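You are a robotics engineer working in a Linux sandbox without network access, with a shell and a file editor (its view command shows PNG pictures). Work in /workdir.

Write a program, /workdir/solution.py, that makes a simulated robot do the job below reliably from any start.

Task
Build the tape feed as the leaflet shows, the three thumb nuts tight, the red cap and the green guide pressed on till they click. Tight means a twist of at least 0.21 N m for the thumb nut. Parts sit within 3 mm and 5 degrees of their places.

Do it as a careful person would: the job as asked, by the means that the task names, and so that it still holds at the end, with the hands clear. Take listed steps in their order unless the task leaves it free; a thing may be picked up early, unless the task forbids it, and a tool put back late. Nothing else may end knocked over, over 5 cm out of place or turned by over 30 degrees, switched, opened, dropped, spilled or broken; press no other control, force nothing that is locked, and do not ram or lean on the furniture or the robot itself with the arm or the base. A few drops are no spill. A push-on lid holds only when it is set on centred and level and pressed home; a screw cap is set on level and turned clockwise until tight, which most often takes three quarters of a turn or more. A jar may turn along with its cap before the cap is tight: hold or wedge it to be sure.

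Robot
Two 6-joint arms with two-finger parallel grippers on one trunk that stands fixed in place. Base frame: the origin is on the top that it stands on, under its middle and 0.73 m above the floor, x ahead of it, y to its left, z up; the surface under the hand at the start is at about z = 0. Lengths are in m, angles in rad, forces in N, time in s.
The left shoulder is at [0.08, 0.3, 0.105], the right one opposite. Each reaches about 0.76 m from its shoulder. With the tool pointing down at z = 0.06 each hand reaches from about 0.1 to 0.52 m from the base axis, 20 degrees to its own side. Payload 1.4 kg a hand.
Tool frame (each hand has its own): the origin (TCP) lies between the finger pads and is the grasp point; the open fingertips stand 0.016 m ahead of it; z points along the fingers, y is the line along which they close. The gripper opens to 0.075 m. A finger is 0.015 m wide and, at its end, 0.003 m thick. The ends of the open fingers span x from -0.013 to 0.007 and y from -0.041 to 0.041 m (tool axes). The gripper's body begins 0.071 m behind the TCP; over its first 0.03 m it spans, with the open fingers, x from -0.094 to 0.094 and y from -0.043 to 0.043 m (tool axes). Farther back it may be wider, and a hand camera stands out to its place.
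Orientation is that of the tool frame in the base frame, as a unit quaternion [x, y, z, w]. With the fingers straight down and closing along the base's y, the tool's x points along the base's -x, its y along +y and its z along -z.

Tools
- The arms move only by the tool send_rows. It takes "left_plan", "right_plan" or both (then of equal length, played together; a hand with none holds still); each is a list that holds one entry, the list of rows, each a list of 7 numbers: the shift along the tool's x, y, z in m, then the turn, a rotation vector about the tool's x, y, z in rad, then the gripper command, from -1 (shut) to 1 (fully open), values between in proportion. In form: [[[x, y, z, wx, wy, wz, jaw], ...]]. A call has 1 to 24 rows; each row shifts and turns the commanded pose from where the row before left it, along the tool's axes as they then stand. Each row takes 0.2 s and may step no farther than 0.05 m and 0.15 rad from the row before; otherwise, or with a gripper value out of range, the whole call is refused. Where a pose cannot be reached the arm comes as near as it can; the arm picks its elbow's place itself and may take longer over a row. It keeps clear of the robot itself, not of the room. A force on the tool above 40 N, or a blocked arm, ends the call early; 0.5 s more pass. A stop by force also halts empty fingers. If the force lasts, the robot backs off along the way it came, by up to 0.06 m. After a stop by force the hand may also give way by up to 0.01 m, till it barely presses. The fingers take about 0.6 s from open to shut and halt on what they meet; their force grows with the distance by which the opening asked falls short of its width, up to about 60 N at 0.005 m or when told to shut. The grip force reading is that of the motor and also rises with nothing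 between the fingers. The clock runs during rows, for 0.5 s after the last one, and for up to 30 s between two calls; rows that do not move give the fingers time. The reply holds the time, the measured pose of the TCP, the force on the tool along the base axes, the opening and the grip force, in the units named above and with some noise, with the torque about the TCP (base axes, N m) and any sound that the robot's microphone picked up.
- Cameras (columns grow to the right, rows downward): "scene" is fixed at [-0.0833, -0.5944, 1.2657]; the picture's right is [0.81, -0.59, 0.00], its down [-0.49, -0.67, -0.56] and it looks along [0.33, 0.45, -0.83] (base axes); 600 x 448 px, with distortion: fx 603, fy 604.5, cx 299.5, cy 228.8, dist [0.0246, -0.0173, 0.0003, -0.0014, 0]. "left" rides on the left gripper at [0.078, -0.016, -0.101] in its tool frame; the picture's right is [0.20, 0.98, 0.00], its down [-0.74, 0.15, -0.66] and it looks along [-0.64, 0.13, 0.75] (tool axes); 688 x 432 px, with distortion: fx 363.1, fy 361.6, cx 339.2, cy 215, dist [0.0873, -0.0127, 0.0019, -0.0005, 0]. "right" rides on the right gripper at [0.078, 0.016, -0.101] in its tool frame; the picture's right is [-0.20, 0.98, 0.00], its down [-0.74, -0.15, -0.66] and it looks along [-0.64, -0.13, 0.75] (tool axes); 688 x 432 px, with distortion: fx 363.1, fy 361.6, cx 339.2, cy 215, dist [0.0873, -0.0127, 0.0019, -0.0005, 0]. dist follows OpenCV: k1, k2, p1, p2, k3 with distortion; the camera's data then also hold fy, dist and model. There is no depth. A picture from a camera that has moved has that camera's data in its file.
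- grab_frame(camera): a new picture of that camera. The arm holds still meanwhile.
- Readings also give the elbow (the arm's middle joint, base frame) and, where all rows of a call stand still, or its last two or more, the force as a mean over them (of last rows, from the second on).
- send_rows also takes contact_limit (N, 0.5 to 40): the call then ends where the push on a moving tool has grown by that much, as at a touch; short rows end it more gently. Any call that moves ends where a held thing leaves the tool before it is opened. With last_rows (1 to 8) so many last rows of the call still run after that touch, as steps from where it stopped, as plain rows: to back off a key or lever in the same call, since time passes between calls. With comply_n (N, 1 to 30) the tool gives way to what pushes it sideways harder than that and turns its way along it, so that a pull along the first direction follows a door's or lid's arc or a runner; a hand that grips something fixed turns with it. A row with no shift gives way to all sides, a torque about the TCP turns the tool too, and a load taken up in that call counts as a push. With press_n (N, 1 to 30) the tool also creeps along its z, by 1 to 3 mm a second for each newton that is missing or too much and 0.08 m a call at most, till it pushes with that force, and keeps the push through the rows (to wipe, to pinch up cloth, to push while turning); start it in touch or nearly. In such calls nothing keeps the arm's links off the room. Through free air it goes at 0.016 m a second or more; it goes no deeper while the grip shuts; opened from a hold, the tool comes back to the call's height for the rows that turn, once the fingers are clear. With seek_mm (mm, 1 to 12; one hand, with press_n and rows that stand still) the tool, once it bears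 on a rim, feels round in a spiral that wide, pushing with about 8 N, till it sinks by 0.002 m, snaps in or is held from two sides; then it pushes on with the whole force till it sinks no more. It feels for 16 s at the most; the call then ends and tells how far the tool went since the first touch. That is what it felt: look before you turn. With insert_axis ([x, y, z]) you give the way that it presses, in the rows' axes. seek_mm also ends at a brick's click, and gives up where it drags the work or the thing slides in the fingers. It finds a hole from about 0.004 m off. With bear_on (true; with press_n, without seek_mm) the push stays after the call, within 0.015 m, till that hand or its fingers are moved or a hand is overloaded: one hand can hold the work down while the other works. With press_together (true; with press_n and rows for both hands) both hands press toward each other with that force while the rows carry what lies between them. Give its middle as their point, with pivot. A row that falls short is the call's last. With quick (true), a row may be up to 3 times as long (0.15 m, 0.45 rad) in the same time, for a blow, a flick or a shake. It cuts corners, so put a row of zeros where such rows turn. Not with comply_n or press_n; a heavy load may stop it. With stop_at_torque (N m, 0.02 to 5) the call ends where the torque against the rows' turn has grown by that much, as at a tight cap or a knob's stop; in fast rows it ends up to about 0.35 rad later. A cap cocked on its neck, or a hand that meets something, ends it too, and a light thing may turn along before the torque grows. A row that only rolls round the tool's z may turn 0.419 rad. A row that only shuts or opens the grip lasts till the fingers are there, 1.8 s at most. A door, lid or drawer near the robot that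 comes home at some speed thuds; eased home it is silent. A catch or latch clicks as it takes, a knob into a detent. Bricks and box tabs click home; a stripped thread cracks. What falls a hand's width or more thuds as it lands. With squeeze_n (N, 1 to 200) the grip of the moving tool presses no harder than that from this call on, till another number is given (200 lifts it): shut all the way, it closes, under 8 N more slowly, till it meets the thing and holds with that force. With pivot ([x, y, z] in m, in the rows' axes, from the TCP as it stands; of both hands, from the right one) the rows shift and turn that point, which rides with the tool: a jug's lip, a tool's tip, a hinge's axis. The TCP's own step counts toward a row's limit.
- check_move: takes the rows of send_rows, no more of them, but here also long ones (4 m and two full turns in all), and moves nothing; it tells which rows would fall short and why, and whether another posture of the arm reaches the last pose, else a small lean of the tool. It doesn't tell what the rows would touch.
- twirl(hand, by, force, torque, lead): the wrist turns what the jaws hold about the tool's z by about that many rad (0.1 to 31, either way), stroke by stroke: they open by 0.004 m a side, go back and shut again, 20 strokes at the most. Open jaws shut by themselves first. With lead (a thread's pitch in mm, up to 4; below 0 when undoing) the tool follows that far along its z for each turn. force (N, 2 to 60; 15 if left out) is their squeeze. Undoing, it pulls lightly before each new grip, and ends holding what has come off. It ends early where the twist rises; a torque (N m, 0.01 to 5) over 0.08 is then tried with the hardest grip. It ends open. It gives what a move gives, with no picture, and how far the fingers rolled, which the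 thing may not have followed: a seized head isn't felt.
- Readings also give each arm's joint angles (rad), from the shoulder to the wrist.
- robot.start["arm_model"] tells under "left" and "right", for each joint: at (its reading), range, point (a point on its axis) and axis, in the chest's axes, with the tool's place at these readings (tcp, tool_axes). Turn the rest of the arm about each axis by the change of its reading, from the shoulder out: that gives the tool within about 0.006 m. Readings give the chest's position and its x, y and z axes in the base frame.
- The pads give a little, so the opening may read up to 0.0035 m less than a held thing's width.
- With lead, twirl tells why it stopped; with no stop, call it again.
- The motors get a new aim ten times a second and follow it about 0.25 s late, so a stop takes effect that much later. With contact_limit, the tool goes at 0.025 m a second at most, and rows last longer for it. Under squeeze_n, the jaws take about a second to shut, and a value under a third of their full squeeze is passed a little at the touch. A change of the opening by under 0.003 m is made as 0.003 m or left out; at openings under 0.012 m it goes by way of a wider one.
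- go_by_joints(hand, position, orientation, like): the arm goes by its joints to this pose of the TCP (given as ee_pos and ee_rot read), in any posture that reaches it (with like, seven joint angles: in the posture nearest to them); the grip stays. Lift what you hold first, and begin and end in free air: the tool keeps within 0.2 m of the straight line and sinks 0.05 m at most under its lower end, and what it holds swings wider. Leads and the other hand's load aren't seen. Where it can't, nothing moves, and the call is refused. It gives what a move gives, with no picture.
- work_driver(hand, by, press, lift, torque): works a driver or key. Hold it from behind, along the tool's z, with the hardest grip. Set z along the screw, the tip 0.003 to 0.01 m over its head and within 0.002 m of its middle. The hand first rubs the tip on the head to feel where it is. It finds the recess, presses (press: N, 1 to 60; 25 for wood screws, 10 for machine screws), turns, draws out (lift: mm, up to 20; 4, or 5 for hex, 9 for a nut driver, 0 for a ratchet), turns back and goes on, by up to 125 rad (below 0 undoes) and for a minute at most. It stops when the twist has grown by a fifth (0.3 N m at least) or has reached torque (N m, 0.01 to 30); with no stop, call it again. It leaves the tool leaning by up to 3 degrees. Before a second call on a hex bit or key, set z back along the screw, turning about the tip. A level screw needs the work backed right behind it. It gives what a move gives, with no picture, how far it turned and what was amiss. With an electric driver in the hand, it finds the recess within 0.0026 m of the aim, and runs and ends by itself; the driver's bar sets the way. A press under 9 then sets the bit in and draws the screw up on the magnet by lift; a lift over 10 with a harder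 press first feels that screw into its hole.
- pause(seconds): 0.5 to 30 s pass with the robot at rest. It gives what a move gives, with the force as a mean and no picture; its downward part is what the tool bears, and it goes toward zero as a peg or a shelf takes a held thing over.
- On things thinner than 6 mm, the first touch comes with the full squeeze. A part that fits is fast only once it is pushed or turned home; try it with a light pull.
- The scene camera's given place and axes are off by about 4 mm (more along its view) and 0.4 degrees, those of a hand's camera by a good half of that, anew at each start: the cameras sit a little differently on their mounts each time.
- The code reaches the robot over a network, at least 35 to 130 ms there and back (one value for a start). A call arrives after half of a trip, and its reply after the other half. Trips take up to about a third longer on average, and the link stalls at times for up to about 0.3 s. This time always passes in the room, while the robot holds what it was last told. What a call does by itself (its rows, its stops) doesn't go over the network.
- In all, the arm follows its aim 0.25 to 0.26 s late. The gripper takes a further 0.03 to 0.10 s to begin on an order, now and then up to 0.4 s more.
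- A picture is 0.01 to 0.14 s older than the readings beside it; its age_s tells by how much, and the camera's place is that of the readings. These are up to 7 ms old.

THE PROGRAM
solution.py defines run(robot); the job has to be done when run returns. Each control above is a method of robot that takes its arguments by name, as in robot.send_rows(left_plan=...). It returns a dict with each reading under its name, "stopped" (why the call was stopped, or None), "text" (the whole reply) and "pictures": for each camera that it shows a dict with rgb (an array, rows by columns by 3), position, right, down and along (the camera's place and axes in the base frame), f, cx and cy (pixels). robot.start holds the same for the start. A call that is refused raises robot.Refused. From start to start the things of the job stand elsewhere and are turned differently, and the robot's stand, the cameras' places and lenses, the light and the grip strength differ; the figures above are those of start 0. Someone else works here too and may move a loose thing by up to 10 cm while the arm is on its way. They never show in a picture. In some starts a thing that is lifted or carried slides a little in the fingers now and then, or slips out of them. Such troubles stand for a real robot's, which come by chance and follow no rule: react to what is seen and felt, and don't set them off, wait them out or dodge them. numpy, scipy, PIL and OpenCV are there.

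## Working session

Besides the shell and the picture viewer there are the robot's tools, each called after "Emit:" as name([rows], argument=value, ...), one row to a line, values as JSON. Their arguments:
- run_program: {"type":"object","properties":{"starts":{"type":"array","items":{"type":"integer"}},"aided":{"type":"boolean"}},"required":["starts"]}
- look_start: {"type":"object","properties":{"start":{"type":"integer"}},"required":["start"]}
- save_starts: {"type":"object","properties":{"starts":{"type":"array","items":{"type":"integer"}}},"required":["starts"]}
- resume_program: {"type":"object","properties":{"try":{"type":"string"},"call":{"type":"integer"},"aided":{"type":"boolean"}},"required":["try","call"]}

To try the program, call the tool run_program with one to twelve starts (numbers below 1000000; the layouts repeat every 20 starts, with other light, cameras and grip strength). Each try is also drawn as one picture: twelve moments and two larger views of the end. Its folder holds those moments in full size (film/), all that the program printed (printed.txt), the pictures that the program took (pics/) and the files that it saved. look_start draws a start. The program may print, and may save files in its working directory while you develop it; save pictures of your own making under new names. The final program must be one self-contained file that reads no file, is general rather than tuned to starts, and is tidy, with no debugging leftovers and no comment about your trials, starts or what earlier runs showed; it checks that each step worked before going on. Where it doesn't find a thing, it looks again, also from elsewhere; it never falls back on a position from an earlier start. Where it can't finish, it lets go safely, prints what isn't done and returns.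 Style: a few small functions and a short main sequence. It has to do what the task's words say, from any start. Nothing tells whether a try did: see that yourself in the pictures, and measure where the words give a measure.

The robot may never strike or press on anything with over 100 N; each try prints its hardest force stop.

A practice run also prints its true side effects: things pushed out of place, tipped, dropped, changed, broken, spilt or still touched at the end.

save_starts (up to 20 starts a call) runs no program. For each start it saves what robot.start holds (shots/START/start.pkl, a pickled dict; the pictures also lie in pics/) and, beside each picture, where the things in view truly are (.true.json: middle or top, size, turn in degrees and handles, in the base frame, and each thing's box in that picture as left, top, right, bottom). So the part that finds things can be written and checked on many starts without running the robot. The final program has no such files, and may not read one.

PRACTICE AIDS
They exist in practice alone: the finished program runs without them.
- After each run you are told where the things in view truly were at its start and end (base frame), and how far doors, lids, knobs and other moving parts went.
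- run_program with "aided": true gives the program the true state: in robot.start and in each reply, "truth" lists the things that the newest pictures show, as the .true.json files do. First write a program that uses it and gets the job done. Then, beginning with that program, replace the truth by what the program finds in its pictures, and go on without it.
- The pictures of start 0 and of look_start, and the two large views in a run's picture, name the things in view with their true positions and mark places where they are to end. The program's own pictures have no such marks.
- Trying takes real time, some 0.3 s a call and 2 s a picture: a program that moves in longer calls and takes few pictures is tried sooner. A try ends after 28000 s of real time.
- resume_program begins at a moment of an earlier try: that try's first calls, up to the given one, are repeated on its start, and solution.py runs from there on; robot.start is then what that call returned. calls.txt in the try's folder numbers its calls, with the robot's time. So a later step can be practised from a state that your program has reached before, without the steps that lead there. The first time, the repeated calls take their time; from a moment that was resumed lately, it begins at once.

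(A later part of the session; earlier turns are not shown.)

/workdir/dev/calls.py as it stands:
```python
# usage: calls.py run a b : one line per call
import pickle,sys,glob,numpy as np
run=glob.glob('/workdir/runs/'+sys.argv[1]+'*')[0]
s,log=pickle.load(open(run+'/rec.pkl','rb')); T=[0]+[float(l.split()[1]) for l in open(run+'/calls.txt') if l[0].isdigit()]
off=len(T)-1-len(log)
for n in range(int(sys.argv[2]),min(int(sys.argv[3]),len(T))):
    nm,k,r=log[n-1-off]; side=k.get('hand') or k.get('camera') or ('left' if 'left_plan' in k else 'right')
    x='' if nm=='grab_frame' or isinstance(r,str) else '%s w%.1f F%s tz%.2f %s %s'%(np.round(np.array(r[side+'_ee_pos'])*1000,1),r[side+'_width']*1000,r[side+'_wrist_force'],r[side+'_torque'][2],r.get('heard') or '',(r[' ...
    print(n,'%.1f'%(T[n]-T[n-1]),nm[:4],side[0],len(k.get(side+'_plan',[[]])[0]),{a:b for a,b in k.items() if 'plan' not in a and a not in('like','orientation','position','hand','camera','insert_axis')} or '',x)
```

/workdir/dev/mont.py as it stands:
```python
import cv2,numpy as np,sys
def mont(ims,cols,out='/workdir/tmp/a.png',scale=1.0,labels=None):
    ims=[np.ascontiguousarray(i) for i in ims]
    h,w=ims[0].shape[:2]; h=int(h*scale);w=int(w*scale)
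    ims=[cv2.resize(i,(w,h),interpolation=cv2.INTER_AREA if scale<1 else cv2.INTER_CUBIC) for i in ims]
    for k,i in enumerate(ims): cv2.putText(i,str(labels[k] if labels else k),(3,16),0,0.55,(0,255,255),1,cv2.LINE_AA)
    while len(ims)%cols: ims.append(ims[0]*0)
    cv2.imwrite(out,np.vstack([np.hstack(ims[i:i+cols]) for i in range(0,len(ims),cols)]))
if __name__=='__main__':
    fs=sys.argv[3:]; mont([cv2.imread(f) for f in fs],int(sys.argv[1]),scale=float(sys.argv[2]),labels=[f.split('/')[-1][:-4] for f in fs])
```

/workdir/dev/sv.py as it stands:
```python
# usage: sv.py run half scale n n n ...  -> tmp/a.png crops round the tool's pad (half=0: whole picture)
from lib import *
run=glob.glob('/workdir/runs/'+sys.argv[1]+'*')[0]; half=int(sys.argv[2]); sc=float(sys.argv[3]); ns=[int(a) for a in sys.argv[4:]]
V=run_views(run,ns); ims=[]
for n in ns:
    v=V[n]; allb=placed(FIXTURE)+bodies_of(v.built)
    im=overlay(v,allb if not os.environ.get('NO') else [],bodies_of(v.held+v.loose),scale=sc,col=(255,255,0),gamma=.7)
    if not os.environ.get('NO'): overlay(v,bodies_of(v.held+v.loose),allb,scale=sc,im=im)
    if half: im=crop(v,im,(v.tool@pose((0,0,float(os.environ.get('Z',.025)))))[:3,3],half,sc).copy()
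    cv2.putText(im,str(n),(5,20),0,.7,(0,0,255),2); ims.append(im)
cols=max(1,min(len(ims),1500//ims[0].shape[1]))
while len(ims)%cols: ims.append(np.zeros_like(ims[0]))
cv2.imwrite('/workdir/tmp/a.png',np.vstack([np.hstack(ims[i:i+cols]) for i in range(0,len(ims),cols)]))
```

```bash
cd /workdir; grep -v "head pan, tilt': \[0.244, 1.026\]}$" runs/024_start68/log.txt > tmp/l68.txt; grep -n "Trying" tmp/l68.txt | cut -c1-120; sed -n 1,32p tmp/l68.txt | cut -c1-170; cat dev/trace.py
```

```text
34:Trying anew: the spacer is not in the fingers.
64:Trying anew: the spacer does not lie as expected.
67:Trying anew: the spacer does not lie as expected.
125:Trying anew: the reel is not home.
244:Trying anew: stopped in row 4 (right hand): the held thing left the tool; the commanded pose is now the measured one
245:Trying anew: the bridge is not in the fingers.
250:Trying anew: the bridge does not lie as expected.
281:Trying anew: the bridge is not home.
370:Trying anew: the green guide is not home.
#30 t44 wall126 spacer cost 0.5 left at [171.  30.] yaw -90 lean 0 lift 0.0 op 34 sl 0.32 | at [ 11. -13.] yaw -15 lean 0 lift 0.0 op 25 sl 0.47  
  #36 align [ -0.3  -2.7  -4.6 -10.8   9.6  -0.3] sup 0.65 len 941
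  #39 align [-0.2 -0.4 -1.  -2.  -0.8  0.9] sup 0.70 len 816
  close: moved [ 0.  -0.1 -0.1] score 0.87 lift 0.0 op 34 est-true [0.3 1.1 0.1] tilt 0/0
     settle x1 [-0.3  1.  -0.7] bias [ 0.8 -0.5 -0.5 -0.6  0.5 -0.9]
  #42 gripped: w 16.8 hold-nominal [-0.   0.  -1.1]
  #46 align [-0.3  0.3  0.2  3.2  2.8 -0.2] sup 0.77 len 1924
     in hand [ 0.2 -0.1  1. ] [ 0.3 -1.1 -0. ] sup 0.95 est-true [-0.2  0.1  2.3] tilt 1/0
     settle x2 [-0.3  0.2 -0.1] bias [-0.8  0.8 -2.5 -1.2 -0.9  1.2]
  #49 lower to 41.9 [-0.1 -0.1  1.7] F [1.3, -0.9, 0.7] w 16.8
  #50 align [-0.5  0.2 -0.2  1.1 -0.7 -0.9] sup 0.72 len 1801
     in hand [ 0.  -0.1  1.3] [ 0.2 -1.  -0. ] sup 0.93 est-true [-0.5  0.6  1.9] tilt 0/1
  #51 lower to 0.0 [-0.1  0.7  1.7] F [-0.6, 0.1, 0.3] w 16.8
  #54 align [ 0.4  0.2  0.  -0.3  1.   0.7] sup 0.68 len 1610
  #54 seat [-0.1 -0.5  1.6] lean 1.0 sup 0.90 est-true [-0.1  0.5  1.6] tilt 1/0
#55 t118 wall219 spacer cost 0.3 left at [175.  75.] yaw -105 lean 0 lift 0.0 op 34 sl 0.40 | at [-11. -48.] yaw -60 lean 0 lift 0.0 op 25 sl 0.44  
  #58 align [ 0.1 -0.  -0.1 -0.8  0.4 -0. ] sup 0.68 len 981
  close: moved [ 0.1  0.7 -0.1] score 0.87 lift 0.0 op 34 est-true [0.3 1.5 0.2] tilt 0/0
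     settle x1 [ 0.2 -0.2  0.4] bias [-0.4 -0.4  1.6 -1.  -0.8  0.2]
  #61 gripped: w 16.0 hold-nominal [ 0.2  0.8 -1. ]
  #65 align [ 0.   1.2  0.1  0.7 -1.6 -4.5] sup 0.70 len 1497
     in hand [ 1.6 -0.1  1.9] [ 0.2  2.5 -0. ] sup 0.80 est-true [1.  0.5 0. ] tilt 3/1
     settle x3 [-0.5  0.7 -0.8] bias [-0.1 -0.5 -3.9  0.2  0.7 -1. ]
  #69 lower to 47.8 [ 0.9 -0.1  2.4] F [-0.3, 0.7, -0.5] w 15.8
  #70 align [ 0.  -0.4  0.1  2.2 -1.1 -0.2] sup 0.77 len 1721
     in hand [ 1.7 -0.1  1.7] [ 0.2  2.3 -0. ] sup 0.88 est-true [ 0.  -0.5  0.6] tilt 1/3
  #71 lower to 0.0 [1.4 1.  1.1] F [-0.4, 0.9, 0.3] w 15.8
  #74 align [ 0.   0.4 -0.   0.4 -0.7 -0.6] sup 0.75 len 1785
  #74 seat [-0.2 -0.2  1.7] lean 0.9 sup 0.88 est-true [-0.2  0.8  1.7] tilt 1/0
#75 t158 wall279 spacer cost 0.5 right at [ 110. -163.] yaw -30 lean 7 lift 0.2 op 34 sl 0.44 | at [ 11. -83.] yaw 30 lean 8 lift 0.2 op 25 sl 0.49  
  #81 align [  0.5  -1.1  -4.5 -11.6  -0.8  -0.2] sup 0.72 len 184
  close: moved [-2.  -1.4 -0.2] score 0.87 lift 0.5 op 34 est-true [-1.8 -0.6  0. ] tilt 0/0

# ---- tracing (development only)
import io
class _P(pickle.Pickler):
    def persistent_id(s,o):
        if isinstance(o,Kind): return ('k',o.name)
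        if isinstance(o,Rec): return ('r',)
        if isinstance(o,Terrain): return ('t',)
        if o is LEAFLET: return ('l',)
class _U(pickle.Unpickler):
    def find_class(s,m,n): return globals()[n] if n in('Bench','Arm','Chain','Part','Solid','Match','Seat') else super().find_class(m,n)
    def persistent_load(s,p): return {k.name:k for k in KINDS+[RUBBER]}[p[1]] if p[0]=='k' else REC if p[0]=='r' else LEAFLET if p[0]=='l' else None
def _plain(b): return dict(arms=[{**a.__dict__,'chain':a.chain.__dict__,'reply':None} for a in b.arms],working=b.arms.index(b.working),feet=b.fixed[-1][1],loose=[(p.kind,p.pose,p.score,p.mounted) for p in b.loose],built=[(p.kind,p.pose) for p in b.built])
def _unplain(d):
    b=Bench.__new__(Bench); b.arms=[]
    for x in d['arms']:
        a=Arm.__new__(Arm); a.mishaps=[]; a.__dict__.update(x); a.chain=Chain.__new__(Chain); a.chain.__dict__.update(x['chain']); b.arms.append(a)
    b.last_seen=np.zeros(3); b.vain_searches=[]; b.working=b.arms[d['working']]; b.loose=[Part(*x) for x in d['loose']]; b.built=[Part(*x) for x in d['built']]
    b.fixed=placed([LEAFLET])+placed(FEET,d['feet']); b.ground=Terrain(placed(FIXTURE+STAND)+b.fixed); return b
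def dumps(o): f=io.BytesIO(); _P(f).dump(o); return f.getvalue()
def loads(b): return _U(io.BytesIO(b)).load()
W0=time.time(); STATES={}; VIEWS=[]; LOG=[]; N0=0
def say(*a): LOG.append(' '.join(map(str,a)))
def mm(v): return np.round(np.array(v)*1000,1)
def wrap(owner,name,before=None,after=None):
    f=globals()[name] if owner is None else getattr(owner,name)
    def g(*a,**k):
        if before: before(*a,**k)
        r=f(*a,**k)
        if after: after(r,*a,**k)
        return r
    globals().__setitem__(name,g) if owner is None else setattr(owner,name,g)
def _desc(m):
    def st(P,s):
        T=P@s.grasp; h=np.arctan2(-T[1,0],-T[0,0]); return 'at %s yaw %.0f lean %.0f lift %.1f op %.0f sl %.2f'%(mm(P[:2,3]).round(),h/DEG,np.arccos(-T[2,2])/DEG,s.lift*1000,s.opening*1000,m.arm.slack(m.arm.rough_joints(T)))
    return '%s cost %.1f %s %s | %s %s'%(m.part.kind.name,m.cost,m.arm.side,st(m.part.pose,m.pick),st(m.seat.pose,m.put),'' if m.seat.depth else 'SPARE')
WALL=2400
class TimeUp(Exception): pass
def _fetch(b,m):
    BENCH[0]=b
    STATES[REC.n]=dumps(_plain(b)); say('#%d t%.0f wall%.0f'%(REC.n,b.working.reply['t'],time.time()-W0),_desc(m),'MOUNTED' if m.part.mounted else ''); m.was=m.part.pose
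def _closed(r,b,arm,part,pick): say('  close: moved',mm(r[0].place-part.place),'score %.2f lift %.1f op %.0f'%(r[0].score,r[1].lift*1000,r[1].opening*1000),truth_off(r[0]))
wrap(None,'close_in',None,_closed)
wrap(None,'take_hold',_fetch,lambda r,b,m: say('  #%d gripped: w %.1f'%(REC.n,m.arm.width*1000),'hold-nominal',mm(twist(inv(m.pick.grasp),m.arm.hold)[:3])))
def _late(*a,**k):
    if time.time()-W0>WALL: raise TimeUp()
wrap(None,'travel',_late)
TRUE={'spacer':'brass spacer','platter':'reel platter','reel':'small tape reel','cover':'reel cover','sleeve':'pillar sleeve','bridge':'roller bridge','red cap':'oil cap','green guide':'tape guide'}
BENCH=[None]
def truth_off(part):
    """estimate minus truth (mm), true tilt"""
    T=next((r.get('truth') for n,k,r in REC.log[::-1] if n=='grab_frame'),None)
    if not T or BENCH[0] is None: return ''
    f0=np.r_[np.round((inv(BENCH[0].arms[0].base)[:2,3]-(.035,.045))/.05)*.05+(.035,.045),0]
    c=[t for t in T if t['name']==TRUE.get(part.kind.name,part.kind.name)]
    if not c: return 'true?'
    t=min(c,key=lambda t:norm(t['centre']-f0-part.place)); return 'est-true %s tilt %.0f/%d'%(mm(part.place-t['centre']+f0),lean(part.pose)/DEG,t['tilt'])
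def _look(v,b,arm,held=()):
    VIEWS.append(dumps(dict(n=REC.n,side=arm.side,tool=v.tool,camera=v.camera,read=v.read,width=v.width,posture=v.posture,gain=arm.gain,loose=[(p.kind,p.pose) for p in b.loose],built=[(p.kind,p.pose) for p in b.built],held=[(p.kind,p.pose) for p in held])))
wrap(Bench,'look',None,_look)
wrap(Arm,'align',None,lambda m,arm,v,*a: REC.n>31 and say('  #%d align'%REC.n,mm(m.shift),'sup %.2f len %.0f'%(m.support,m.length)))
def _hand(r,b,arm):
    h,sup=r; d=loads(VIEWS.pop()); p=Part(arm.kind,d['tool']@h); VIEWS.append(dumps({**d,'held':[(arm.kind,p.pose)]}))
    D=inv(PAD)@h@inv(arm.hold)@PAD; w=twist(EYE,D); say('     in hand',mm(w[:3]),np.round(w[3:]/DEG,1),'sup %.2f'%sup,truth_off(p))
wrap(None,'spot_in_hand',None,_hand)
wrap(Arm,'settle',lambda arm,*a:setattr(arm,'n0',REC.n),lambda r,arm,g,*a: say('     settle x%d'%(REC.n-arm.n0),mm((arm.tool-g)[:3,3]),'bias',mm(arm.bias)))
wrap(None,'lower',None,lambda r,arm,g,lo: say('  #%d lower to %.1f'%(REC.n,lo*1000),mm((arm.tool-raised(g,lo))[:3,3]),'F',arm.reply[arm.side+'_wrist_force'],'w %.1f'%(arm.width*1000)))
wrap(None,'enter',lambda arm,*a:setattr(arm,'n1',REC.n),lambda r,arm,s,g,*a: say('  #%d SPIRAL'%REC.n,r,mm((arm.tool-raised(g,s.depth))[:3,3])) if REC.n>arm.n1+1 else None)
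wrap(None,'start_thread',None,lambda r,*a: say('  #%d thread'%REC.n,r))
wrap(None,'tighten',None,lambda r,arm,s: say('  #%d tight'%REC.n,r,arm.twist))
wrap(None,'twist_home',lambda arm,*a:setattr(arm,'n2',len(REC.log)),lambda r,arm,*a: say('  #%d twist_home'%REC.n,r,[x[2][arm.side+'_torque'][2] for x in REC.log[arm.n2+1:]]))
wrap(None,'peer',lambda b,p,t: say('  #%d PEER'%REC.n,mm(p),t))
wrap(None,'find_on_seat',None,lambda p,b,v,s: say('  #%d seat'%REC.n,*(('NONE',) if not p else (mm(p.place-s.pose[:3,3]),'lean %.1f sup %.2f'%(lean(p.pose)/DEG,p.score),truth_off(p)))))
wrap(Arm,'press',lambda arm,*a,**k:setattr(arm,'t0',arm.tool),lambda r,arm,*a,**k: say('  #%d press'%REC.n,a,k,r,mm((arm.tool-arm.t0)[:3,3]),'F',arm.reply[arm.side+'_wrist_force']))
_print=print
def print(*a,**k):
    say(*a)
    if not str(a[0]).startswith('   #'): _print(*a,**k)
_run=run
def run(robot):
    global REC; REC=robot=Rec(robot); t0=time.process_time()
    try:
        if RESUME:
            st=pickle.load(open(RESUME[0]+'/states.pkl','rb')); REC.n=RESUME[1]; b=_unplain(loads(st[RESUME[1]]))
            r=robot._r.pause(seconds=0.5) if 'left_ee_pos' not in robot.start else robot.start
            REC.n+=r is not robot.start
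            for a in b.arms: a.note(r)
            resumed(b)
        else: _run(robot)
    except TimeUp: print('WALL LIMIT')
    finally:
        robot.save(); pickle.dump(STATES,open('states.pkl','wb')); pickle.dump(VIEWS,open('views.pkl','wb')); say('cpu %.0f wall %.0f'%(time.process_time()-t0,time.time()-W0)); open('log.txt','w').write('\n'.join(LOG)+'\n')
def resumed(b):
    global Bench
    B=Bench; Bench=lambda r:b
    try: _run(REC)
    finally: Bench=B
RESUME=None
```

```bash
cd /workdir; sed -n 30,42p tmp/l68.txt | cut -c1-170; echo ...;  sed -n 56,70p tmp/l68.txt | cut -c1-170; echo ...; sed -n 104,140p tmp/l68.txt | cut -c1-170; cd dev; export OMP_NUM_THREADS=1; python3 calls.py 024_start68 81 87 | cut -c1-120;  python3 sv.py 024_start68 0 1 81 132 135 142
```

```text
#75 t158 wall279 spacer cost 0.5 right at [ 110. -163.] yaw -30 lean 7 lift 0.2 op 34 sl 0.44 | at [ 11. -83.] yaw 30 lean 8 lift 0.2 op 25 sl 0.49  
  #81 align [  0.5  -1.1  -4.5 -11.6  -0.8  -0.2] sup 0.72 len 184
  close: moved [-2.  -1.4 -0.2] score 0.87 lift 0.5 op 34 est-true [-1.8 -0.6  0. ] tilt 0/0
     settle x1 [-0.2 -0.1 -0.7] bias [ 0.5 -1.6  0.2 -0.4  1.4  0.1]
Trying anew: the spacer is not in the fingers.
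#86 t188 wall312 brake ring cost 0.3 left at [145. 142.] yaw 75 lean 0 lift 0.0 op 54 sl 0.49 | at [  0. 108.] yaw 75 lean 0 lift 0.0 op 45 sl 0.49  
  #91 align [ 0.4  0.8 -0.4  0.3  1.   0.6] sup 0.86 len 406
  close: moved [ 0.5  0.3 -0.7] score 0.99 lift 0.1 op 54 est-true [ 0.7  0.3 -0.4] tilt 0/0
     settle x1 [-0.9 -0.6  1. ] bias [-0.6  2.6 -2.4  0.4  0.   0.1]
  #94 gripped: w 36.7 hold-nominal [ 0.1  0.4 -0.3]
  #98 align [-0.5 -0.5  0.  -1.4 -0.3  0.2] sup 0.96 len 511
     in hand [ 0.1 -0.   0.6] [-0.3  1.  -0. ] sup 0.81 est-true [ 0.8 -0.   0.7] tilt 1/0
     settle x3 [-0.1  0.4 -1.2] bias [ 1.5  2.1 -4.5  0.4 -2.   0.6]
...
  #120 align [ 0.2  0.4  0.3 -0.9  1.  -0.3] sup 0.95 len 84
  #120 PEER [-130.  150.    0.] 0
  #126 align [-1.7 -3.5 -3.8  8.6 -4.5  0.8] sup 0.25 len 449
  #126 PEER [ 100. -150.    0.] 0
  #129 align [ 0.2  0.3  2.3 -4.6  3.4 -0.5] sup 0.35 len 2031
#129 t275 wall420 spacer cost 0.3 right at [ 112. -168.] yaw 106 lean 7 lift 0.4 op 34 sl 0.43 | at [ 11. -83.] yaw 120 lean 8 lift 0.2 op 25 sl 0.43  
  #132 align [-0.3 -0.2 -0.9  0.8  0.4  2.3] sup 0.39 len 1401
  #135 align [-0.6  0.2 -0.6 -0.2 -3.3 -0.8] sup 0.28 len 1387
Trying anew: the spacer does not lie as expected.
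#135 t290 wall444 spacer cost 0.4 left at [ 21. -29.] yaw -30 lean 0 lift 0.0 op 34 sl 0.43 | at [ 11. -83.] yaw 45 lean 0 lift 0.0 op 25 sl 0.46  
  #142 align [ 0.   0.1  0.5  0.4  0.5 -0.4] sup 0.69 len 1981
Trying anew: the spacer does not lie as expected.
#142 t316 wall468 spacer cost 0.7 left at [ 157. -118.] yaw -150 lean 8 lift 0.0 op 34 sl 0.18 | at [ 11. -83.] yaw 45 lean 7 lift 0.0 op 25 sl 0.47  
  #145 align [-0.2  0.   0.3  0.1 -0.1  0. ] sup 0.74 len 1122
  close: moved [-0.5  0.8 -0. ] score 0.94 lift 0.0 op 34 est-true [0.4 0.6 0.2] tilt 0/0
...
  #197 lower to 39.3 [ 0.6 -0.7  0.6] F [0.8, -0.4, -1.1] w 24.6
  #198 align [ 0.  -0.2 -0.1 -0.8 -0.   0.5] sup 0.89 len 654
     in hand [-0.7 -0.4 -0.4] [-0.1 -0.2  0.7] sup 0.80 est-true [-0.4 -0.8  0.5] tilt 0/0
  #199 lower to 0.0 [ 0.6 -1.5  0.1] F [0.0, 0.9, -0.6] w 24.6
  #200 align [-0.6  0.1  0.2 -0.7 -0.3  0. ] sup 0.78 len 1110
  #200 seat [3.4 0.8 0.4] lean 0.2 sup 0.82 est-true [-0.6 -0.2 -0.1] tilt 0/0
     settle x3 [ 0.1 -0.6  0.3] bias [-2.  -5.2 -0.2  2.8 -3.5 -3.1]
  #204 align [-0.2  0.1  0.1 -0.3 -0.2 -0.3] sup 0.76 len 1054
  #204 seat [0.8 0.9 1.2] lean 0.3 sup 0.82 est-true [-0.2 -0.1  0.7] tilt 0/0
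     settle x3 [ 0.2 -0.  -0.4] bias [-3.3 -5.2 -3.2  5.3 -2.6 -4. ]
  #208 align [-0.1 -0.   0.1 -0.1 -0.1 -0.2] sup 0.66 len 1073
  #208 seat [1.  1.6 1. ] lean 0.4 sup 0.83 est-true [ 0.  -0.4  0.5] tilt 0/0
     settle x3 [0.7 0.1 0.9] bias [-1.9 -4.1 -3.2  3.2 -1.7 -1.1]
  #214 align [ 0.2  0.4 -0.  -0.9  0.1  0.2] sup 0.83 len 1037
  #214 seat [1.8 1.5 0.4] lean 0.0 sup 0.85 est-true [-0.2 -0.5 -0.1] tilt 0/0
  #215 PEER [  0.  108.   43.5] 10
  #218 align [-0.6 -0.4 -0.  -0.2 -0.9 -0.5] sup 0.74 len 1252
  #218 seat [1.9 1.9 0.4] lean 0.2 sup 0.76 est-true [-0.1 -0.1 -0.1] tilt 0/0
  #218 PEER [  0.  108.   43.5] 30
  #221 align [-0.4 -0.2  0.1 -0.  -1.2  0.2] sup 0.63 len 1572
  #221 seat [2.  2.  0.1] lean 0.3 sup 0.80 est-true [-0.   0.  -0.4] tilt 0/0
Trying anew: the reel is not home.
#221 t467 wall662 reel cost 1.0 left at [  2. 110.] yaw -75 lean 0 lift 1.9 op 40 sl 0.46 | at [  0. 108.] yaw -120 lean 0 lift 0.0 op 31 sl 0.46  MOUNTED
  #224 align [ 0.6  0.9  0.1 -0.6  0.1  0.3] sup 0.90 len 1249
  close: moved [0. 0. 0.] score 0.80 lift 1.9 op 40 est-true [-0.   0.  -0.4] tilt 0/0
     settle x1 [-0.5 -0.9 -0.7] bias [-0.9 -1.1  0.  -0.2  1.1 -0.2]
  #227 gripped: w 25.0 hold-nominal [-0.1  0.4 -2.4]
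  #231 align [-0.4  0.4 -0.3 -0.3 -2.6  0.4] sup 0.84 len 931
     in hand [-3.7  0.8  0.1] [ 0.3 -0.3 -0.3] sup 0.79 est-true [ 0.2  0.3 -0.9] tilt 1/1
     settle x2 [-0.3 -0.2 -1.5] bias [-1.  -4.8 -3.6  2.   3.2  0.6]
  #234 lower to 39.3 [ 0.2 -1.2  0.5] F [-0.3, -0.6, -0.8] w 24.8
  #235 align [ 0.   0.1 -0.  -1.1 -1.3 -0.4] sup 0.87 len 977
     in hand [-3.6  0.8  0.1] [ 0.2 -0.2 -0.3] sup 0.80 est-true [ 0.3  0.6 -0.4] tilt 0/0
  #236 lower to 0.0 [-0.1  0.8  0.5] F [-0.4, 0.4, -0.5] w 24.8
  #237 align [ 0.6  0.   0.  -1.5 -0.4 -0.9] sup 0.78 len 1010
  #237 seat [-4.1  0.7  0.6] lean 0.2 sup 0.82 est-true [-0.1  0.7  0.1] tilt 0/0
     settle x2 [ 0.2 -0.   0.5] bias [-1.4 -2.8 -4.   3.7  3.3 -1.3]
81 0.1 grab r 0  
82 4.7 send r 9  [389.3 -67.3  66. ] w34.0 F[-1.2, -1.1, -0.8] tz-0.02  
83 1.8 send r 6  [390.3 -66.5  36.2] w34.0 F[-0.1, 0.0, 0.1] tz0.04  
84 1.2 send r 2 {'squeeze_n': 55} [389.4 -66.7  35.9] w0.0 F[0.6, 0.3, 0.3] tz0.00  
85 1.7 send r 4  [389.3 -66.7  36.1] w25.0 F[0.4, 0.5, 0.3] tz-0.04  
86 2.0 send r 7  [388.3 -67.8  76.1] w25.0 F[0.8, 1.1, -0.1] tz0.01  
```

View /workdir/tmp/a.png

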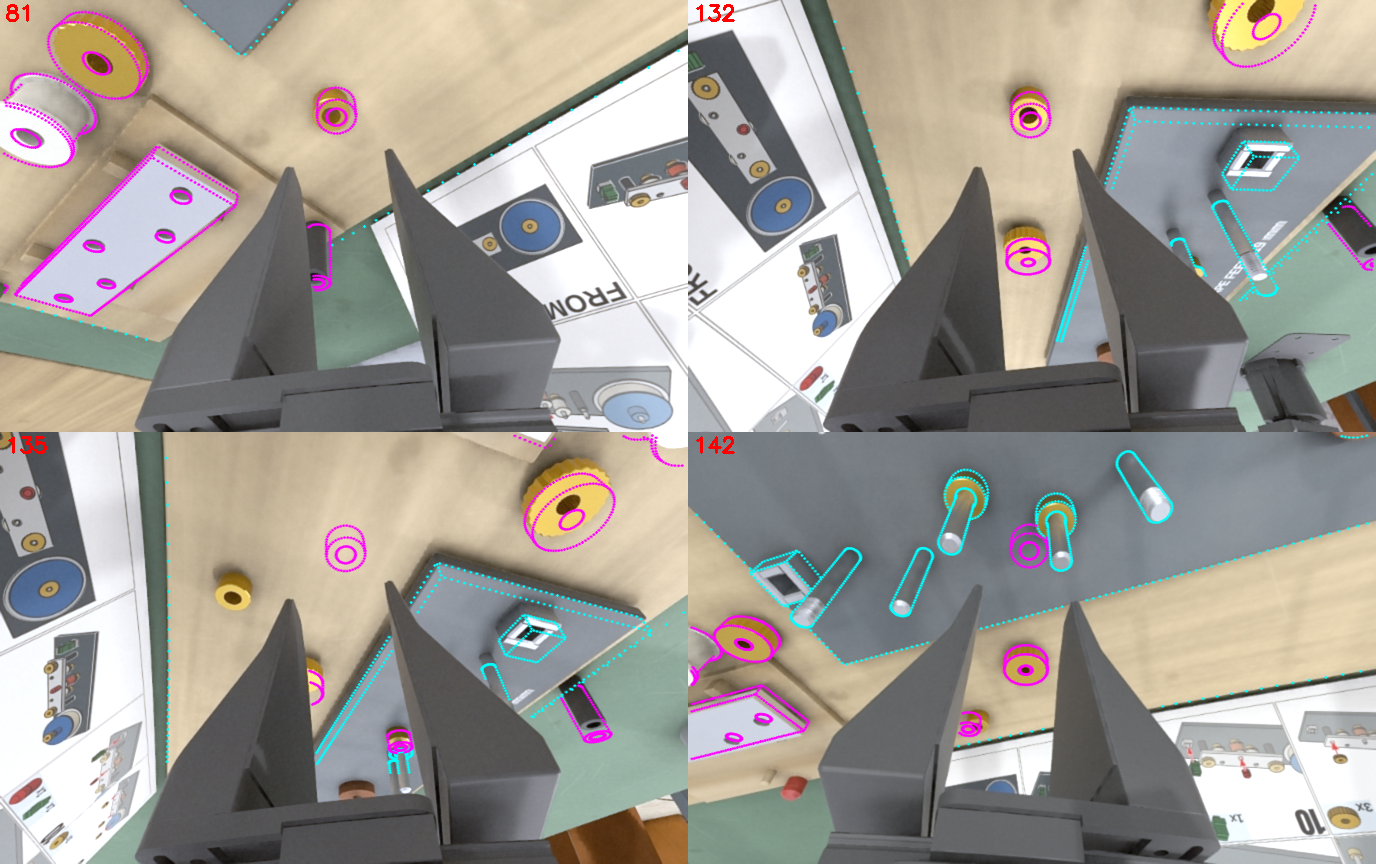

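```bash
cd /workdir; cat dev/src/30_vision.py dev/src/50_find.py; cat dev/lib.py; grep -h "align" runs/024_*/log.txt | awk '{for(i=1;i<=NF;i++) if($i=="sup") s=$(i+1); l=$NF; if(l>300) c[int(s*10)]++} END{for(k in c) print k, c[k]}' | sort -n
```

```text
# ---------------------------------------------------------------- pictures


class View:
    """A picture, the pose of its camera, and the solids of the hand that took it."""

    def __init__(self, picture, gain=1):
        axes = np.array([picture[k] for k in ("right", "down", "along")]).T
        self.read = pose(picture["position"], Rotation.from_matrix(axes).as_matrix())
        self.camera = self.read
        self.focal = np.array([picture["f"], picture.get("fy", picture["f"])])
        self.centre = np.array([picture["cx"], picture["cy"]])
        self.dist = np.array(picture.get("dist", np.zeros(5)), float)
        self.rgb = cv2.GaussianBlur(np.float32(picture["rgb"] * gain), (0, 0), 0.6)
        self.size = np.array(self.rgb.shape[1::-1]) * (1, 0.8)       # below that the palm hides all
        self.hand = []

    def project(self, points):
        x, y, z = np.moveaxis(carry(inv(self.camera), points), -1, 0)
        x, y = x / np.maximum(z, 1e-3), y / np.maximum(z, 1e-3)
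        k1, k2, p1, p2, k3 = self.dist
        r = np.minimum(x * x + y * y, 3)
        bulge = 1 + r * (k1 + r * (k2 + r * k3))
        bent = [x * bulge + 2 * p1 * x * y + p2 * (r + 2 * x * x),
                y * bulge + 2 * p2 * x * y + p1 * (r + 2 * y * y)]
        return np.stack(bent, -1) * self.focal + self.centre

    def cast(self, pixels, height):
        """The points at that height which the pixels show."""
        flat = (np.reshape(pixels, (-1, 1, 2)) - self.centre) / self.focal
        flat = cv2.undistortPoints(flat, np.eye(3), self.dist)[:, 0]
        rays = np.c_[flat, np.ones(len(flat))] @ self.camera[:3, :3].T
        return self.camera[:3, 3] + rays * (height - self.camera[2, 3]) / np.minimum(rays[:, 2:], -1e-3)

    def sample(self, pixels):
        return cv2.remap(self.rgb, np.float32(pixels), None, cv2.INTER_LINEAR, borderMode=cv2.BORDER_REPLICATE)

    def grid(self, stride):
        """Evenly spread pixels that the hand does not cover."""
        pixels = np.mgrid[4:self.size[0]:stride, 4:self.size[1]:stride].reshape(2, -1).T
        return pixels[self.sees(self.cast(pixels, 0))]

    def sees(self, points, bodies=()):
        """Which points are in the picture and hidden neither by the hand nor by the bodies."""
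        eye = self.camera[:3, 3]
        pixels = self.project(points)
        seen = ((pixels > 3) & (pixels < self.size - 4)).all(1) & ((points - eye) @ self.camera[:3, 2] > 0.02)
        rays = (points - eye) / norm(points - eye, axis=1)[:, None]
        for margin, group in ((0.7 * MM, self.hand), (-0.2 * MM, bodies)):
            for solid, where in group:
                near = seen & (norm(np.cross(carry(where, solid.middle) - eye, rays), axis=1) < solid.radius + MM)
                if near.any():
                    back = inv(where)
                    seen[near] = ~solid.hides(carry(back, points[near]), carry(back, eye), margin)
        return seen

    def outline(self, bodies, blockers=()):
        """Points on the visible edges of the bodies, the piece of edge that each stands for, and its hue."""
        rows = []
        for solid, where in bodies:
            edges = solid.outline(carry(inv(where), self.camera[:3, 3]))
            rows.append(np.c_[carry(where, edges[:, :3]), edges[:, 3:] @ where[:3, :3].T,
                              np.tile(solid.hue, (len(edges), 1))])
        rows = np.vstack(rows)
        rows = rows[self.sees(rows[:, :3], [*bodies, *blockers])]
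        return rows[:, :3], rows[:, 3:6], rows[:, 6:]

    def edges(self, points, pieces, hues, reach):
        """For each point: the edge's normal, its length, and the offset and contrast of the picture's edge."""
        pixels = self.project(points)
        along = self.project(points + pieces / 2) - self.project(points - pieces / 2)
        length = norm(along, axis=1) + 1e-9
        along /= length[:, None]
        normal = along[:, ::-1] * (1, -1)
        offsets = np.arange(-reach - 1.5, reach + 1.6, 0.5)
        line = pixels[:, None] + offsets[:, None] * normal[:, None]
        colour = sum(self.sample(line + s * along[:, None]) for s in (-1, 0, 1)) / 765
        logs = np.log(colour + 0.012)
        strange = norm(logs[..., ::2] - logs[..., 1:2] - hues[:, None], axis=2) / (0.2 + 0.35 * norm(hues, axis=1)[:, None])
        belongs = np.nan_to_num(np.exp(-np.minimum(strange[:, 6:], strange[:, :-6]) ** 4), nan=1)
        colour = 2 * colour - colour.mean(2, keepdims=True)
        slope = norm(colour[:, 4:] - colour[:, :-4], axis=2)
        before, at, after, offsets = slope[:, :-2], slope[:, 1:-1], slope[:, 2:], offsets[3:-3]
        peaks = belongs * at * (at > before) * (at >= after) * np.exp(-0.5 * (offsets / reach) ** 2)
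        best = np.arange(len(points)), peaks.argmax(1)
        shift = (before - after)[best] / np.minimum((before + after - 2 * at)[best], -1e-9) / 4
        contrast = peaks[best] / (colour.mean((1, 2)) + 0.1)
        bleed = 0.35 * np.tanh((logs[:, 6:] - logs[:, :-6]).mean(2)[best] / 2)       # light spills into the dark side
        return normal, np.minimum(length, 4), offsets[best[1]] + np.clip(shift, -0.3, 0.3) + bleed, contrast


@dataclass
class Match:
    shift: np.ndarray       # twist in the frame of the fit
    spread: np.ndarray      # its covariance
    support: float          # share of the visible outline that lies on an edge
    length: float           # length of the visible outline in pixels


def fit(bodies, frame, spread, view, blockers=(), reach=6):
    """Shifts the bodies, by a twist in frame with that prior covariance, onto the edges in the view."""
    shift, prior = np.zeros(6), np.linalg.inv(spread)
    for reach in (*np.geomspace(reach, 2, 3 + (reach > 10)).round(), 2):
        moved = frame @ step(shift)
        points, pieces, hues = view.outline([(solid, moved @ inv(frame) @ where) for solid, where in bodies], blockers)
        if not len(points):
            return Match(np.zeros(6), spread, 0, 0)
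        normal, length, offset, contrast = view.edges(points, pieces, hues, reach)
        local, pixels = carry(inv(moved), points), view.project(points)
        slopes = np.array([((view.project(carry(moved @ step(d), local)) - pixels) * normal).sum(1) / 1e-5
                           for d in np.eye(6) * 1e-5]).T
        trust = length * np.clip(contrast / 0.3 - 0.15, 0, 1) / 6
        trust *= min(1, 60 / (trust.sum() + 1e-9))
        change = np.zeros(6)
        for scale in np.geomspace(reach, 0.3 * reach, 5):
            weight = trust / (1 + ((offset - slopes @ change) / scale) ** 2) ** 2
            normal = slopes.T @ (slopes * weight[:, None]) + prior
            change = np.linalg.solve(normal, slopes.T @ (weight * offset) - prior @ shift)
        shift = twist(frame, moved @ step(change))
    hits = (np.abs(offset - slopes @ change) < 1) * np.clip(contrast / 0.12 - 0.4, 0, 1)
    return Match(shift, np.linalg.inv(normal), hits @ length / length.sum(), length.sum())


def spread_of(mm, degrees):
    return np.diag(np.r_[np.broadcast_to(mm, 3) * MM, np.broadcast_to(degrees, 3) * DEG] ** 2)


# ---------------------------------------------------------------- finding the things


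def find_fixture(views):
    """The fixture's pose and a rough correction of each arm's tool, from where the views show wood."""
    arms = list(dict.fromkeys(view.arm for view in views))
    pixels = [view.grid(14) for view in views]
    colours = [view.sample(grid[None])[0] + 1 for view, grid in zip(views, pixels)]
    wood = np.clip(np.log(np.vstack(colours)) @ (4, 0, -4) - 0.4, 0, 1)
    scale = np.r_[0.1, 0.2, 0.2, [0.015] * 3, [0.06] * 3, [0.015] * 3, [0.06] * 3]

    def misfit(x, blur):
        shifts = dict(zip(arms, x[3:].reshape(2, 6)))
        for view in views:
            view.camera = inv(pose((*x[:2], 0), (0, 0, x[2]))) @ view.tool @ step(shifts[view.arm]) @ view.arm.mount
        points = np.vstack([view.cast(grid, 0.013) for view, grid in zip(views, pixels)])
        board, plate = (np.tanh(np.maximum(s.corners.min(0) - points, points - s.corners.max(0))[:, :2].max(1) / blur)
                        for s in (BOARD, PLATE))
        return np.r_[(plate - board) / 2 - wood, x[2:] / scale[2:]]

    starts = [np.r_[x, y, yaw, np.zeros(12)] for x in (0.25, 0.31, 0.37) for y in np.arange(-0.25, 0.3, 0.05)
              for yaw in (-0.2, 0, 0.2)]
    x = min(starts, key=lambda x: norm(misfit(x, 0.03)))
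    for blur in (0.025, 0.01, 0.004):
        x = least_squares(misfit, x, x_scale=scale, args=[blur], ftol=1e-3).x
    return pose((*x[:2], 0), (0, 0, x[2])), dict(zip(arms, x[3:].reshape(2, 6)))


def calibrate(views):
    """Finds the fixture and lets each arm learn its errors from the views."""
    fixture, guesses = find_fixture(views)
    for view in views:
        view.arm.base = inv(fixture)
        view.arm.aim(view)
    views = sorted(views, key=lambda view: -len(view.outline(placed([PLATE]))[0]))
    for arm, guess in guesses.items():
        own = [view for view in views if view.arm is arm]
        arm.learn(own[0], lambda spread: Match(twist(step(guess), EYE), spread_of(5, 1), 1, 0))
        for doubt in (arm.doubt, arm.doubt):
            arm.doubt = doubt
            for view in own:
                arm.align(view, placed(FIXTURE), placed([LEAFLET]))
    return fixture
import glob,pickle,sys,json,os,time
sys.path.insert(0,'/workdir/dev')
for _f in sorted(glob.glob('/workdir/dev/src/*.py')): exec(compile(open(_f).read(),_f,'exec'))
from mont import mont
np.set_printoptions(precision=2,suppress=True,linewidth=200)
def overlay(view,bodies,blockers=(),scale=2,im=None,col=(255,0,255),gamma=.8):
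    if im is None: im=cv2.resize((255*(np.clip(view.rgb,0,255)/255)**gamma).astype(np.uint8)[...,::-1],None,fx=scale,fy=scale,interpolation=cv2.INTER_CUBIC)
    if bodies:
        pts=view.outline(bodies,blockers)[0]
        for u in view.project(pts): cv2.circle(im,tuple(int(16*((a+.5)*scale-.5)) for a in u),12,col,-1,cv2.LINE_AA,4)
    return im
def crop(view,im,point,half=60,scale=2):
    u=(view.project(np.array(point,float))*scale).astype(int); h=int(half*scale); im=cv2.copyMakeBorder(im,h,h,h,h,cv2.BORDER_CONSTANT); u=np.clip(u,0,np.array(im.shape[1::-1])-2*h)
    return im[u[1]:u[1]+2*h,u[0]:u[0]+2*h]
def picture(run,n,cam,meta):
    f=sorted(glob.glob(f'{run}/pics/*_{cam}.png'))
    for x in f:
        j=json.load(open(x[:-3]+'json'))
        if np.allclose(j['position'],meta['position'],atol=1e-9) and np.allclose(j['right'],meta['right'],atol=1e-9) and abs(j.get('age_s',0)-meta.get('age_s',0))<1e-9:
            return dict(meta,rgb=cv2.imread(x)[...,::-1].copy())
    raise KeyError((n,cam))
class EndOfLog(Exception): pass
class Replay:
    class Refused(Exception): pass
    def __init__(s,run):
        s.run=run; s.start,s.log=pickle.load(open(run+'/rec.pkl','rb')); s.n=0
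    def __getattr__(s,name):
        def call(**kw):
            if s.n>=len(s.log): raise EndOfLog()
            nm,k0,r=s.log[s.n]; s.n+=1
            if nm!=name: raise EndOfLog(f'diverged at {s.n}: {name} vs {nm}')
            if isinstance(r,str): raise s.Refused(r)
            if name=='grab_frame': r=dict(r,pictures={c:picture(s.run,s.n,c,m) for c,m in r['pictures'].items()})
            return r
        return call
    def truth(s):
        out=[]
        for r in [s.start]+[l[2] for l in s.log if not isinstance(l[2],str)]:
            for t in r.get('truth') or []:
                if not any(o['name']==t['name'] and norm(np.subtract(o['centre'],t['centre']))<.005 for o in out): out.append(t)
        return out
def logged_views(run):
    """arms, [(arm, view)] from a recorded run, without running the program."""
    rb=Replay(run); arms={h:Arm(rb,h) for h in('left','right')}; out=[]
    while rb.n<len(rb.log):
        name,kw,r=rb.log[rb.n]
        if name=='grab_frame': a=arms[kw['camera']]; v=a.snap(); v.n=rb.n; out.append((a,v)); continue
        rb.n+=1
        if isinstance(r,str): continue
        for h,a in arms.items():
            a.note(r)
            if name=='go_by_joints' and kw['hand']==h: a.command=a.chain.joints(pose(kw['position'],Rotation.from_quat(kw['orientation']).as_matrix()))
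            elif name=='send_rows' and h+'_plan' in kw:
                T=a.chain.forward(a.command)
                for row in kw[h+'_plan'][0]: T=T@step(np.array(row[:6]))
                a.command=a.chain.joints(T)
                if np.abs(a.command-a.q).max()>.04: a.command=a.q
    return rb,arms,out
SURVEYS=sorted(['/workdir/runs/010_start21']+glob.glob('/workdir/runs/01[12]_*'),key=lambda r:r[-2:])
def survey_data(n):
    F,F0,V,T=pickle.load(open(f'/workdir/tmp/survey{n}.pkl','rb'))
    for v in V: v.rgb=v.rgb.astype(np.float32)
    return F,F0,V,T
import io
class _U(pickle.Unpickler):
    def find_class(s,m,n): return globals()[n] if n in('Bench','Arm','Chain','Part','Solid','Match','Seat') else super().find_class(m,n)
    def persistent_load(s,p): return {k.name:k for k in KINDS+[RUBBER]}[p[1]] if p[0]=='k' else LEAFLET if p[0]=='l' else None
def loads(b): return _U(io.BytesIO(b)).load()
def run_views(run,which=None):
    """{call number: View} of a traced run, with .loose/.built/.held parts"""
    start,log=pickle.load(open(run+'/rec.pkl','rb')); out={}
    metas=[(r['pictures'],) for n,k,r in log if n=='grab_frame']
    for b in pickle.load(open(run+'/views.pkl','rb')):
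        d=loads(b)
        if which is not None and d['n'] not in which: continue
        meta=next(m[d['side']] for m, in metas if d['side'] in m and norm(np.array(m[d['side']]['position'])-d['read'][:3,3])<1e-9)
        v=View(picture(run,d['n'],d['side'],meta),d['gain']); v.camera,v.tool,v.width,v.posture,v.side,v.n=d['camera'],d['tool'],d['width'],d['posture'],d['side'],d['n']
        v.hand=fingers(v.width,v.tool)
        for k in('loose','built','held'): setattr(v,k,[Part(*x) for x in d[k]])
        out[d['n']]=v
    return out
2 10
3 12
4 11
5 46
6 128
7 190
8 120
9 42
10 3
```

```bash
cd /workdir; cat dev/src/10_geom.py; grep -n "align" tmp/l68.txt | awk '{for(i=1;i<=NF;i++) if($i=="sup") s=$(i+1); if(s<0.6) print}' | cut -c1-110
```

```text
# ---------------------------------------------------------------- poses and solids

MM = 0.001
DEG = np.pi / 180
EYE = np.eye(4)


def pose(place=(0, 0, 0), turn=(0, 0, 0)):
    """4 x 4 pose from a place and a rotation vector or matrix."""
    out = np.eye(4)
    turn = np.asarray(turn, float)
    out[:3, :3] = turn if turn.ndim == 2 else cv2.Rodrigues(turn)[0]
    out[:3, 3] = place
    return out


def inv(a):
    return pose(-a[:3, 3] @ a[:3, :3], a[:3, :3].T)


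def step(twist):
    return pose(twist[:3], twist[3:])


def twist(a, b):
    """Shift and turn, in the axes of a, that lead from a to b."""
    d = inv(a) @ b
    return np.r_[d[:3, 3], Rotation.from_matrix(d[:3, :3]).as_rotvec()]


def unit(vectors):
    return vectors / (norm(vectors, axis=-1, keepdims=True) + 1e-12)


def carry(a, points):
    return points @ a[:3, :3].T + a[:3, 3]


def raised(a, height):
    return pose((0, 0, height)) @ a


def pointing(place, yaw, tilt):
    """Tool pose with the fingers down, swung by tilt towards the heading yaw."""
    return pose(place, (0, 0, yaw)) @ pose(turn=(0, np.pi - tilt, 0))


def lean(a):
    """Angle between the z axis of a pose and the vertical."""
    return np.arccos(np.clip(a[2, 2], -1, 1))


class Solid:
    """Convex body given by its corners in mm, with sample points along its edges."""

    def __init__(self, corners, holes=(), rounded=False, bore=0):
        self.corners, self.bore, self.hue = np.array(corners, float) * MM, bore * MM, (np.nan, np.nan)
        hull = ConvexHull(self.corners)
        self.planes = np.unique(hull.equations.round(7), axis=0)
        self.middle = (self.corners.min(0) + self.corners.max(0)) / 2
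        self.radius = norm(self.corners - self.middle, axis=1).max()
        rows = []
        for i, others in enumerate(hull.neighbors):
            for k, j in enumerate(others):
                one, two = hull.equations[[i, j], :3]
                if i < j and one @ two < 0.9999:
                    a, b = self.corners[np.delete(hull.simplices[i], k)]
                    n = int(np.ceil(norm(b - a) / max(2 * MM, self.radius / 50)))
                    crease = one @ two < 0.5 and not rounded
                    rows += [np.r_[a + (b - a) * (m + 0.5) / n, (b - a) / n, one, two, crease] for m in range(n)]
        for x, y, z, radius, side in holes:
            rim = np.array(circle(radius, z, (x, y))) * MM
            rows += [np.r_[(a + b) / 2, b - a, 0, 0, side, 0, 0, side, 1]
                     for a, b in zip(rim, np.roll(rim, 1, 0))]
        self.edges = np.array(rows)

    def outline(self, eye):
        """Rows (point, piece of edge) of the contours and creases that face the eye."""
        ray = eye - self.edges[:, :3]
        one = (ray * self.edges[:, 6:9]).sum(1) > 0
        two = (ray * self.edges[:, 9:12]).sum(1) > 0
        return self.edges[(one != two) | (one & (self.edges[:, 12] > 0)), :6]

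    def distance(self, points):
        return (points @ self.planes[:, :3].T + self.planes[:, 3]).max(1)

    def skin(self, spacing):
        """Points all over the surface."""
        low, high = self.corners.min(0), self.corners.max(0)
        grid = np.array(list(itertools.product(*(np.arange(a, b + spacing, spacing) for a, b in zip(low, high)))))
        sides = grid @ self.planes[:, :3].T + self.planes[:, 3]
        grid = (grid - sides.max(1)[:, None] * self.planes[sides.argmax(1), :3])[np.abs(sides.max(1)) < spacing / 2]
        points = np.vstack([self.corners, self.edges[:, :3], grid[self.distance(grid) < 1e-6]])
        return points[np.unique(np.rint(points / spacing * 1.5), axis=0, return_index=True)[1]]

    def hides(self, points, eye, margin):
        """Which points lie behind the solid, grown by margin, as seen from the eye."""
        a = points @ self.planes[:, :3].T + self.planes[:, 3] - margin
        b = self.planes[:, :3] @ eye + self.planes[:, 3] - margin
        cut = a / np.where(a == b, 1e-12, a - b)
        enters = np.where(a > 0, np.where(b > 0, np.inf, cut), 0).max(1)
        return enters < np.where((a <= 0) & (b > 0), cut, 1).min(1)


def circle(radius, z, at=(0, 0), sides=40):
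    angles = np.arange(sides) * 2 * np.pi / sides
    radius /= np.cos(np.pi / sides)
    return [(at[0] + radius * np.cos(a), at[1] + radius * np.sin(a), z) for a in angles]


def disc(radius, foot, top, bore=0, chamfer=0, at=(0, 0), faces=(1, -1)):
    rims = circle(radius, foot, at) + circle(radius - chamfer, top, at)
    if chamfer:
        rims += circle(radius, top - chamfer, at)
    return Solid(rims, [(*at, top if s > 0 else foot, bore, s) for s in faces if bore], bore=bore)


def box(xs, ys, zs, holes=()):
    return Solid(list(itertools.product(xs, ys, zs)), holes)


def joined(*solids):
    """Solids of one colour, without the edges along which they meet."""
    for solid, other in itertools.permutations(solids, 2):
        solid.edges = solid.edges[other.distance(solid.edges[:, :3]) > 0.1 * MM]
    return list(solids)


def placed(solids, where=EYE):
    return [(solid, where) for solid in solids]


class Terrain:
    """Height map, in cells of 1 mm, of some bodies and of another terrain under them."""
    HALF = np.array([500, 750])

    def __init__(self, bodies, under=None):
        self.maps = {0: under.maps[0].copy() if under else np.zeros(2 * self.HALF, np.float32)}
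        for solid, where in bodies:
            corners = self.cells(carry(where, solid.corners))
            window = tuple(slice(a, b + 1) for a, b in zip(corners.min(0), corners.max(0)))
            points = (np.moveaxis(np.mgrid[window], 0, -1) - self.HALF) * MM
            planes = solid.planes @ inv(where)
            up = planes[:, 2] > -1e-6
            levels = -(points @ planes[:, :2].T + planes[:, 3]) / np.where(up, np.maximum(planes[:, 2], 1e-6), planes[:, 2])
            top, foot = levels[..., up].min(2), levels[..., ~up].max(2)
            solid_there = (top > foot) & (norm(carry(inv(where), np.dstack([points, top]))[..., :2], axis=2) >= solid.bore)
            self.maps[0][window] = np.maximum(self.maps[0][window], top * solid_there)

    def cells(self, points):
        return np.clip(np.rint(points[..., :2] / MM).astype(int) + self.HALF, 0, 2 * self.HALF - 1)

    def height(self, points, margin=0):
        """The greatest height within margin mm of each point."""
        if margin not in self.maps:
            self.maps[margin] = cv2.dilate(self.maps[0], cv2.getStructuringElement(cv2.MORPH_ELLIPSE, (2 * margin + 1,) * 2))
        cells = self.cells(points)
        return self.maps[margin][cells[..., 0], cells[..., 1]]

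    def headroom(self, points, margin=0):
        """How far the points may sink before they touch."""
        return (points[:, 2] - self.height(points, margin)).min()


58:  #126 align [-1.7 -3.5 -3.8  8.6 -4.5  0.8] sup 0.25 len 449
60:  #129 align [ 0.2  0.3  2.3 -4.6  3.4 -0.5] sup 0.35 len 2031
62:  #132 align [-0.3 -0.2 -0.9  0.8  0.4  2.3] sup 0.39 len 1401
63:  #135 align [-0.6  0.2 -0.6 -0.2 -3.3 -0.8] sup 0.28 len 1387
144:  #244 align [-0.1 -0.  -0.   0.1 -0.   0.4] sup 0.59 len 1022
150:  #252 align [ 0.1 -0.1  0.3 -0.2  0.6 -0. ] sup 0.57 len 1083
188:  #313 align [-0.6 -1.6  1.5  8.3  2.2  3.1] sup 0.31 len 2049
192:  #318 align [ 0.3 -1.2  1.4  2.8  2.3  2.3] sup 0.26 len 2246
195:  #322 align [ 1.2 -0.4  0.7  2.1  0.3  0.4] sup 0.34 len 2500
198:  #326 align [-1.3 -1.2 -0.1  1.8 -2.7  4.4] sup 0.39 len 2027
202:  #333 align [ 1.2 -0.7  0.9  2.   2.8  0.8] sup 0.45 len 2334
206:  #336 align [ 0.7 -0.8  1.5  1.9  1.9  0.9] sup 0.43 len 2272
209:  #340 align [-0.  -0.2  0.4  0.7  0.2 -0. ] sup 0.55 len 2056
226:  #370 align [ 0.6  0.2  0.5 -1.1  1.3  1. ] sup 0.15 len 160
230:  #377 align [ 1.6 -0.3  1.2  0.9  5.2 -0.7] sup 0.57 len 3442
234:  #381 align [ 0.6  0.2  0.3 -0.1  0.9 -1.3] sup 0.56 len 3432
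240:  #389 align [ 0.3 -0.8  1.4  4.3  4.1  2.5] sup 0.53 len 505
247:  #402 align [ 0.8  0.2  0.6 -0.2  6.1 -0.9] sup 0.51 len 1463
256:  #417 align [ 0.1 -1.8  0.5  4.   1.6  0.7] sup 0.44 len 803
261:  #426 align [ 0.1 -0.2  0.2  1.4  1.2 -0.5] sup 0.42 len 847
266:  #435 align [-0.1  0.2 -0.   0.1  0.2 -0.6] sup 0.41 len 834
270:  #440 align [ 0.2 -0.6  0.8  0.6  1.4 -0.2] sup 0.45 len 882
273:  #444 align [ 0.3 -0.1  0.4  0.9  0.8 -0.1] sup 0.33 len 1371
276:  #448 align [ 0.5 -0.1  0.4  1.1  1.5 -0.2] sup 0.28 len 2865
279:  #451 align [ 1.3 -1.   1.   2.6  4.   1.5] sup 0.22 len 2770
344:  #672 align [ 0.1 -0.3 -0.3  0.1  0.4 -0.4] sup 0.59 len 342
349:  #679 align [ 0.1  2.1 -1.  -4.3  1.4  0.2] sup 0.51 len 560
353:  #687 align [-0.7  0.9 -0.5  0.3  1.5  1.1] sup 0.29 len 1730
358:  #692 align [ 0.5 -0.2  0.3  0.1  1.3  0.6] sup 0.27 len 1723
360:  #696 align [-0.4  0.8 -0.3 -1.1  0.3  1.2] sup 0.29 len 1741
365:  #701 align [ 0.5 -0.4  0.5  0.6  0.7 -0.5] sup 0.28 len 1763
368:  #706 align [ 0.4  0.4  0.4 -1.1  0.3  0.2] sup 0.29 len 2004
376:  #717 align [1.2 0.4 1.5 0.9 1.8 0.3] sup 0.44 len 4342
380:  #722 align [ 0.3  0.7  0.9 -0.2 -0.1  0.1] sup 0.33 len 4473
384:  #727 align [ 0.5  0.   0.5  0.1  1.  -0.2] sup 0.32 len 4379
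```

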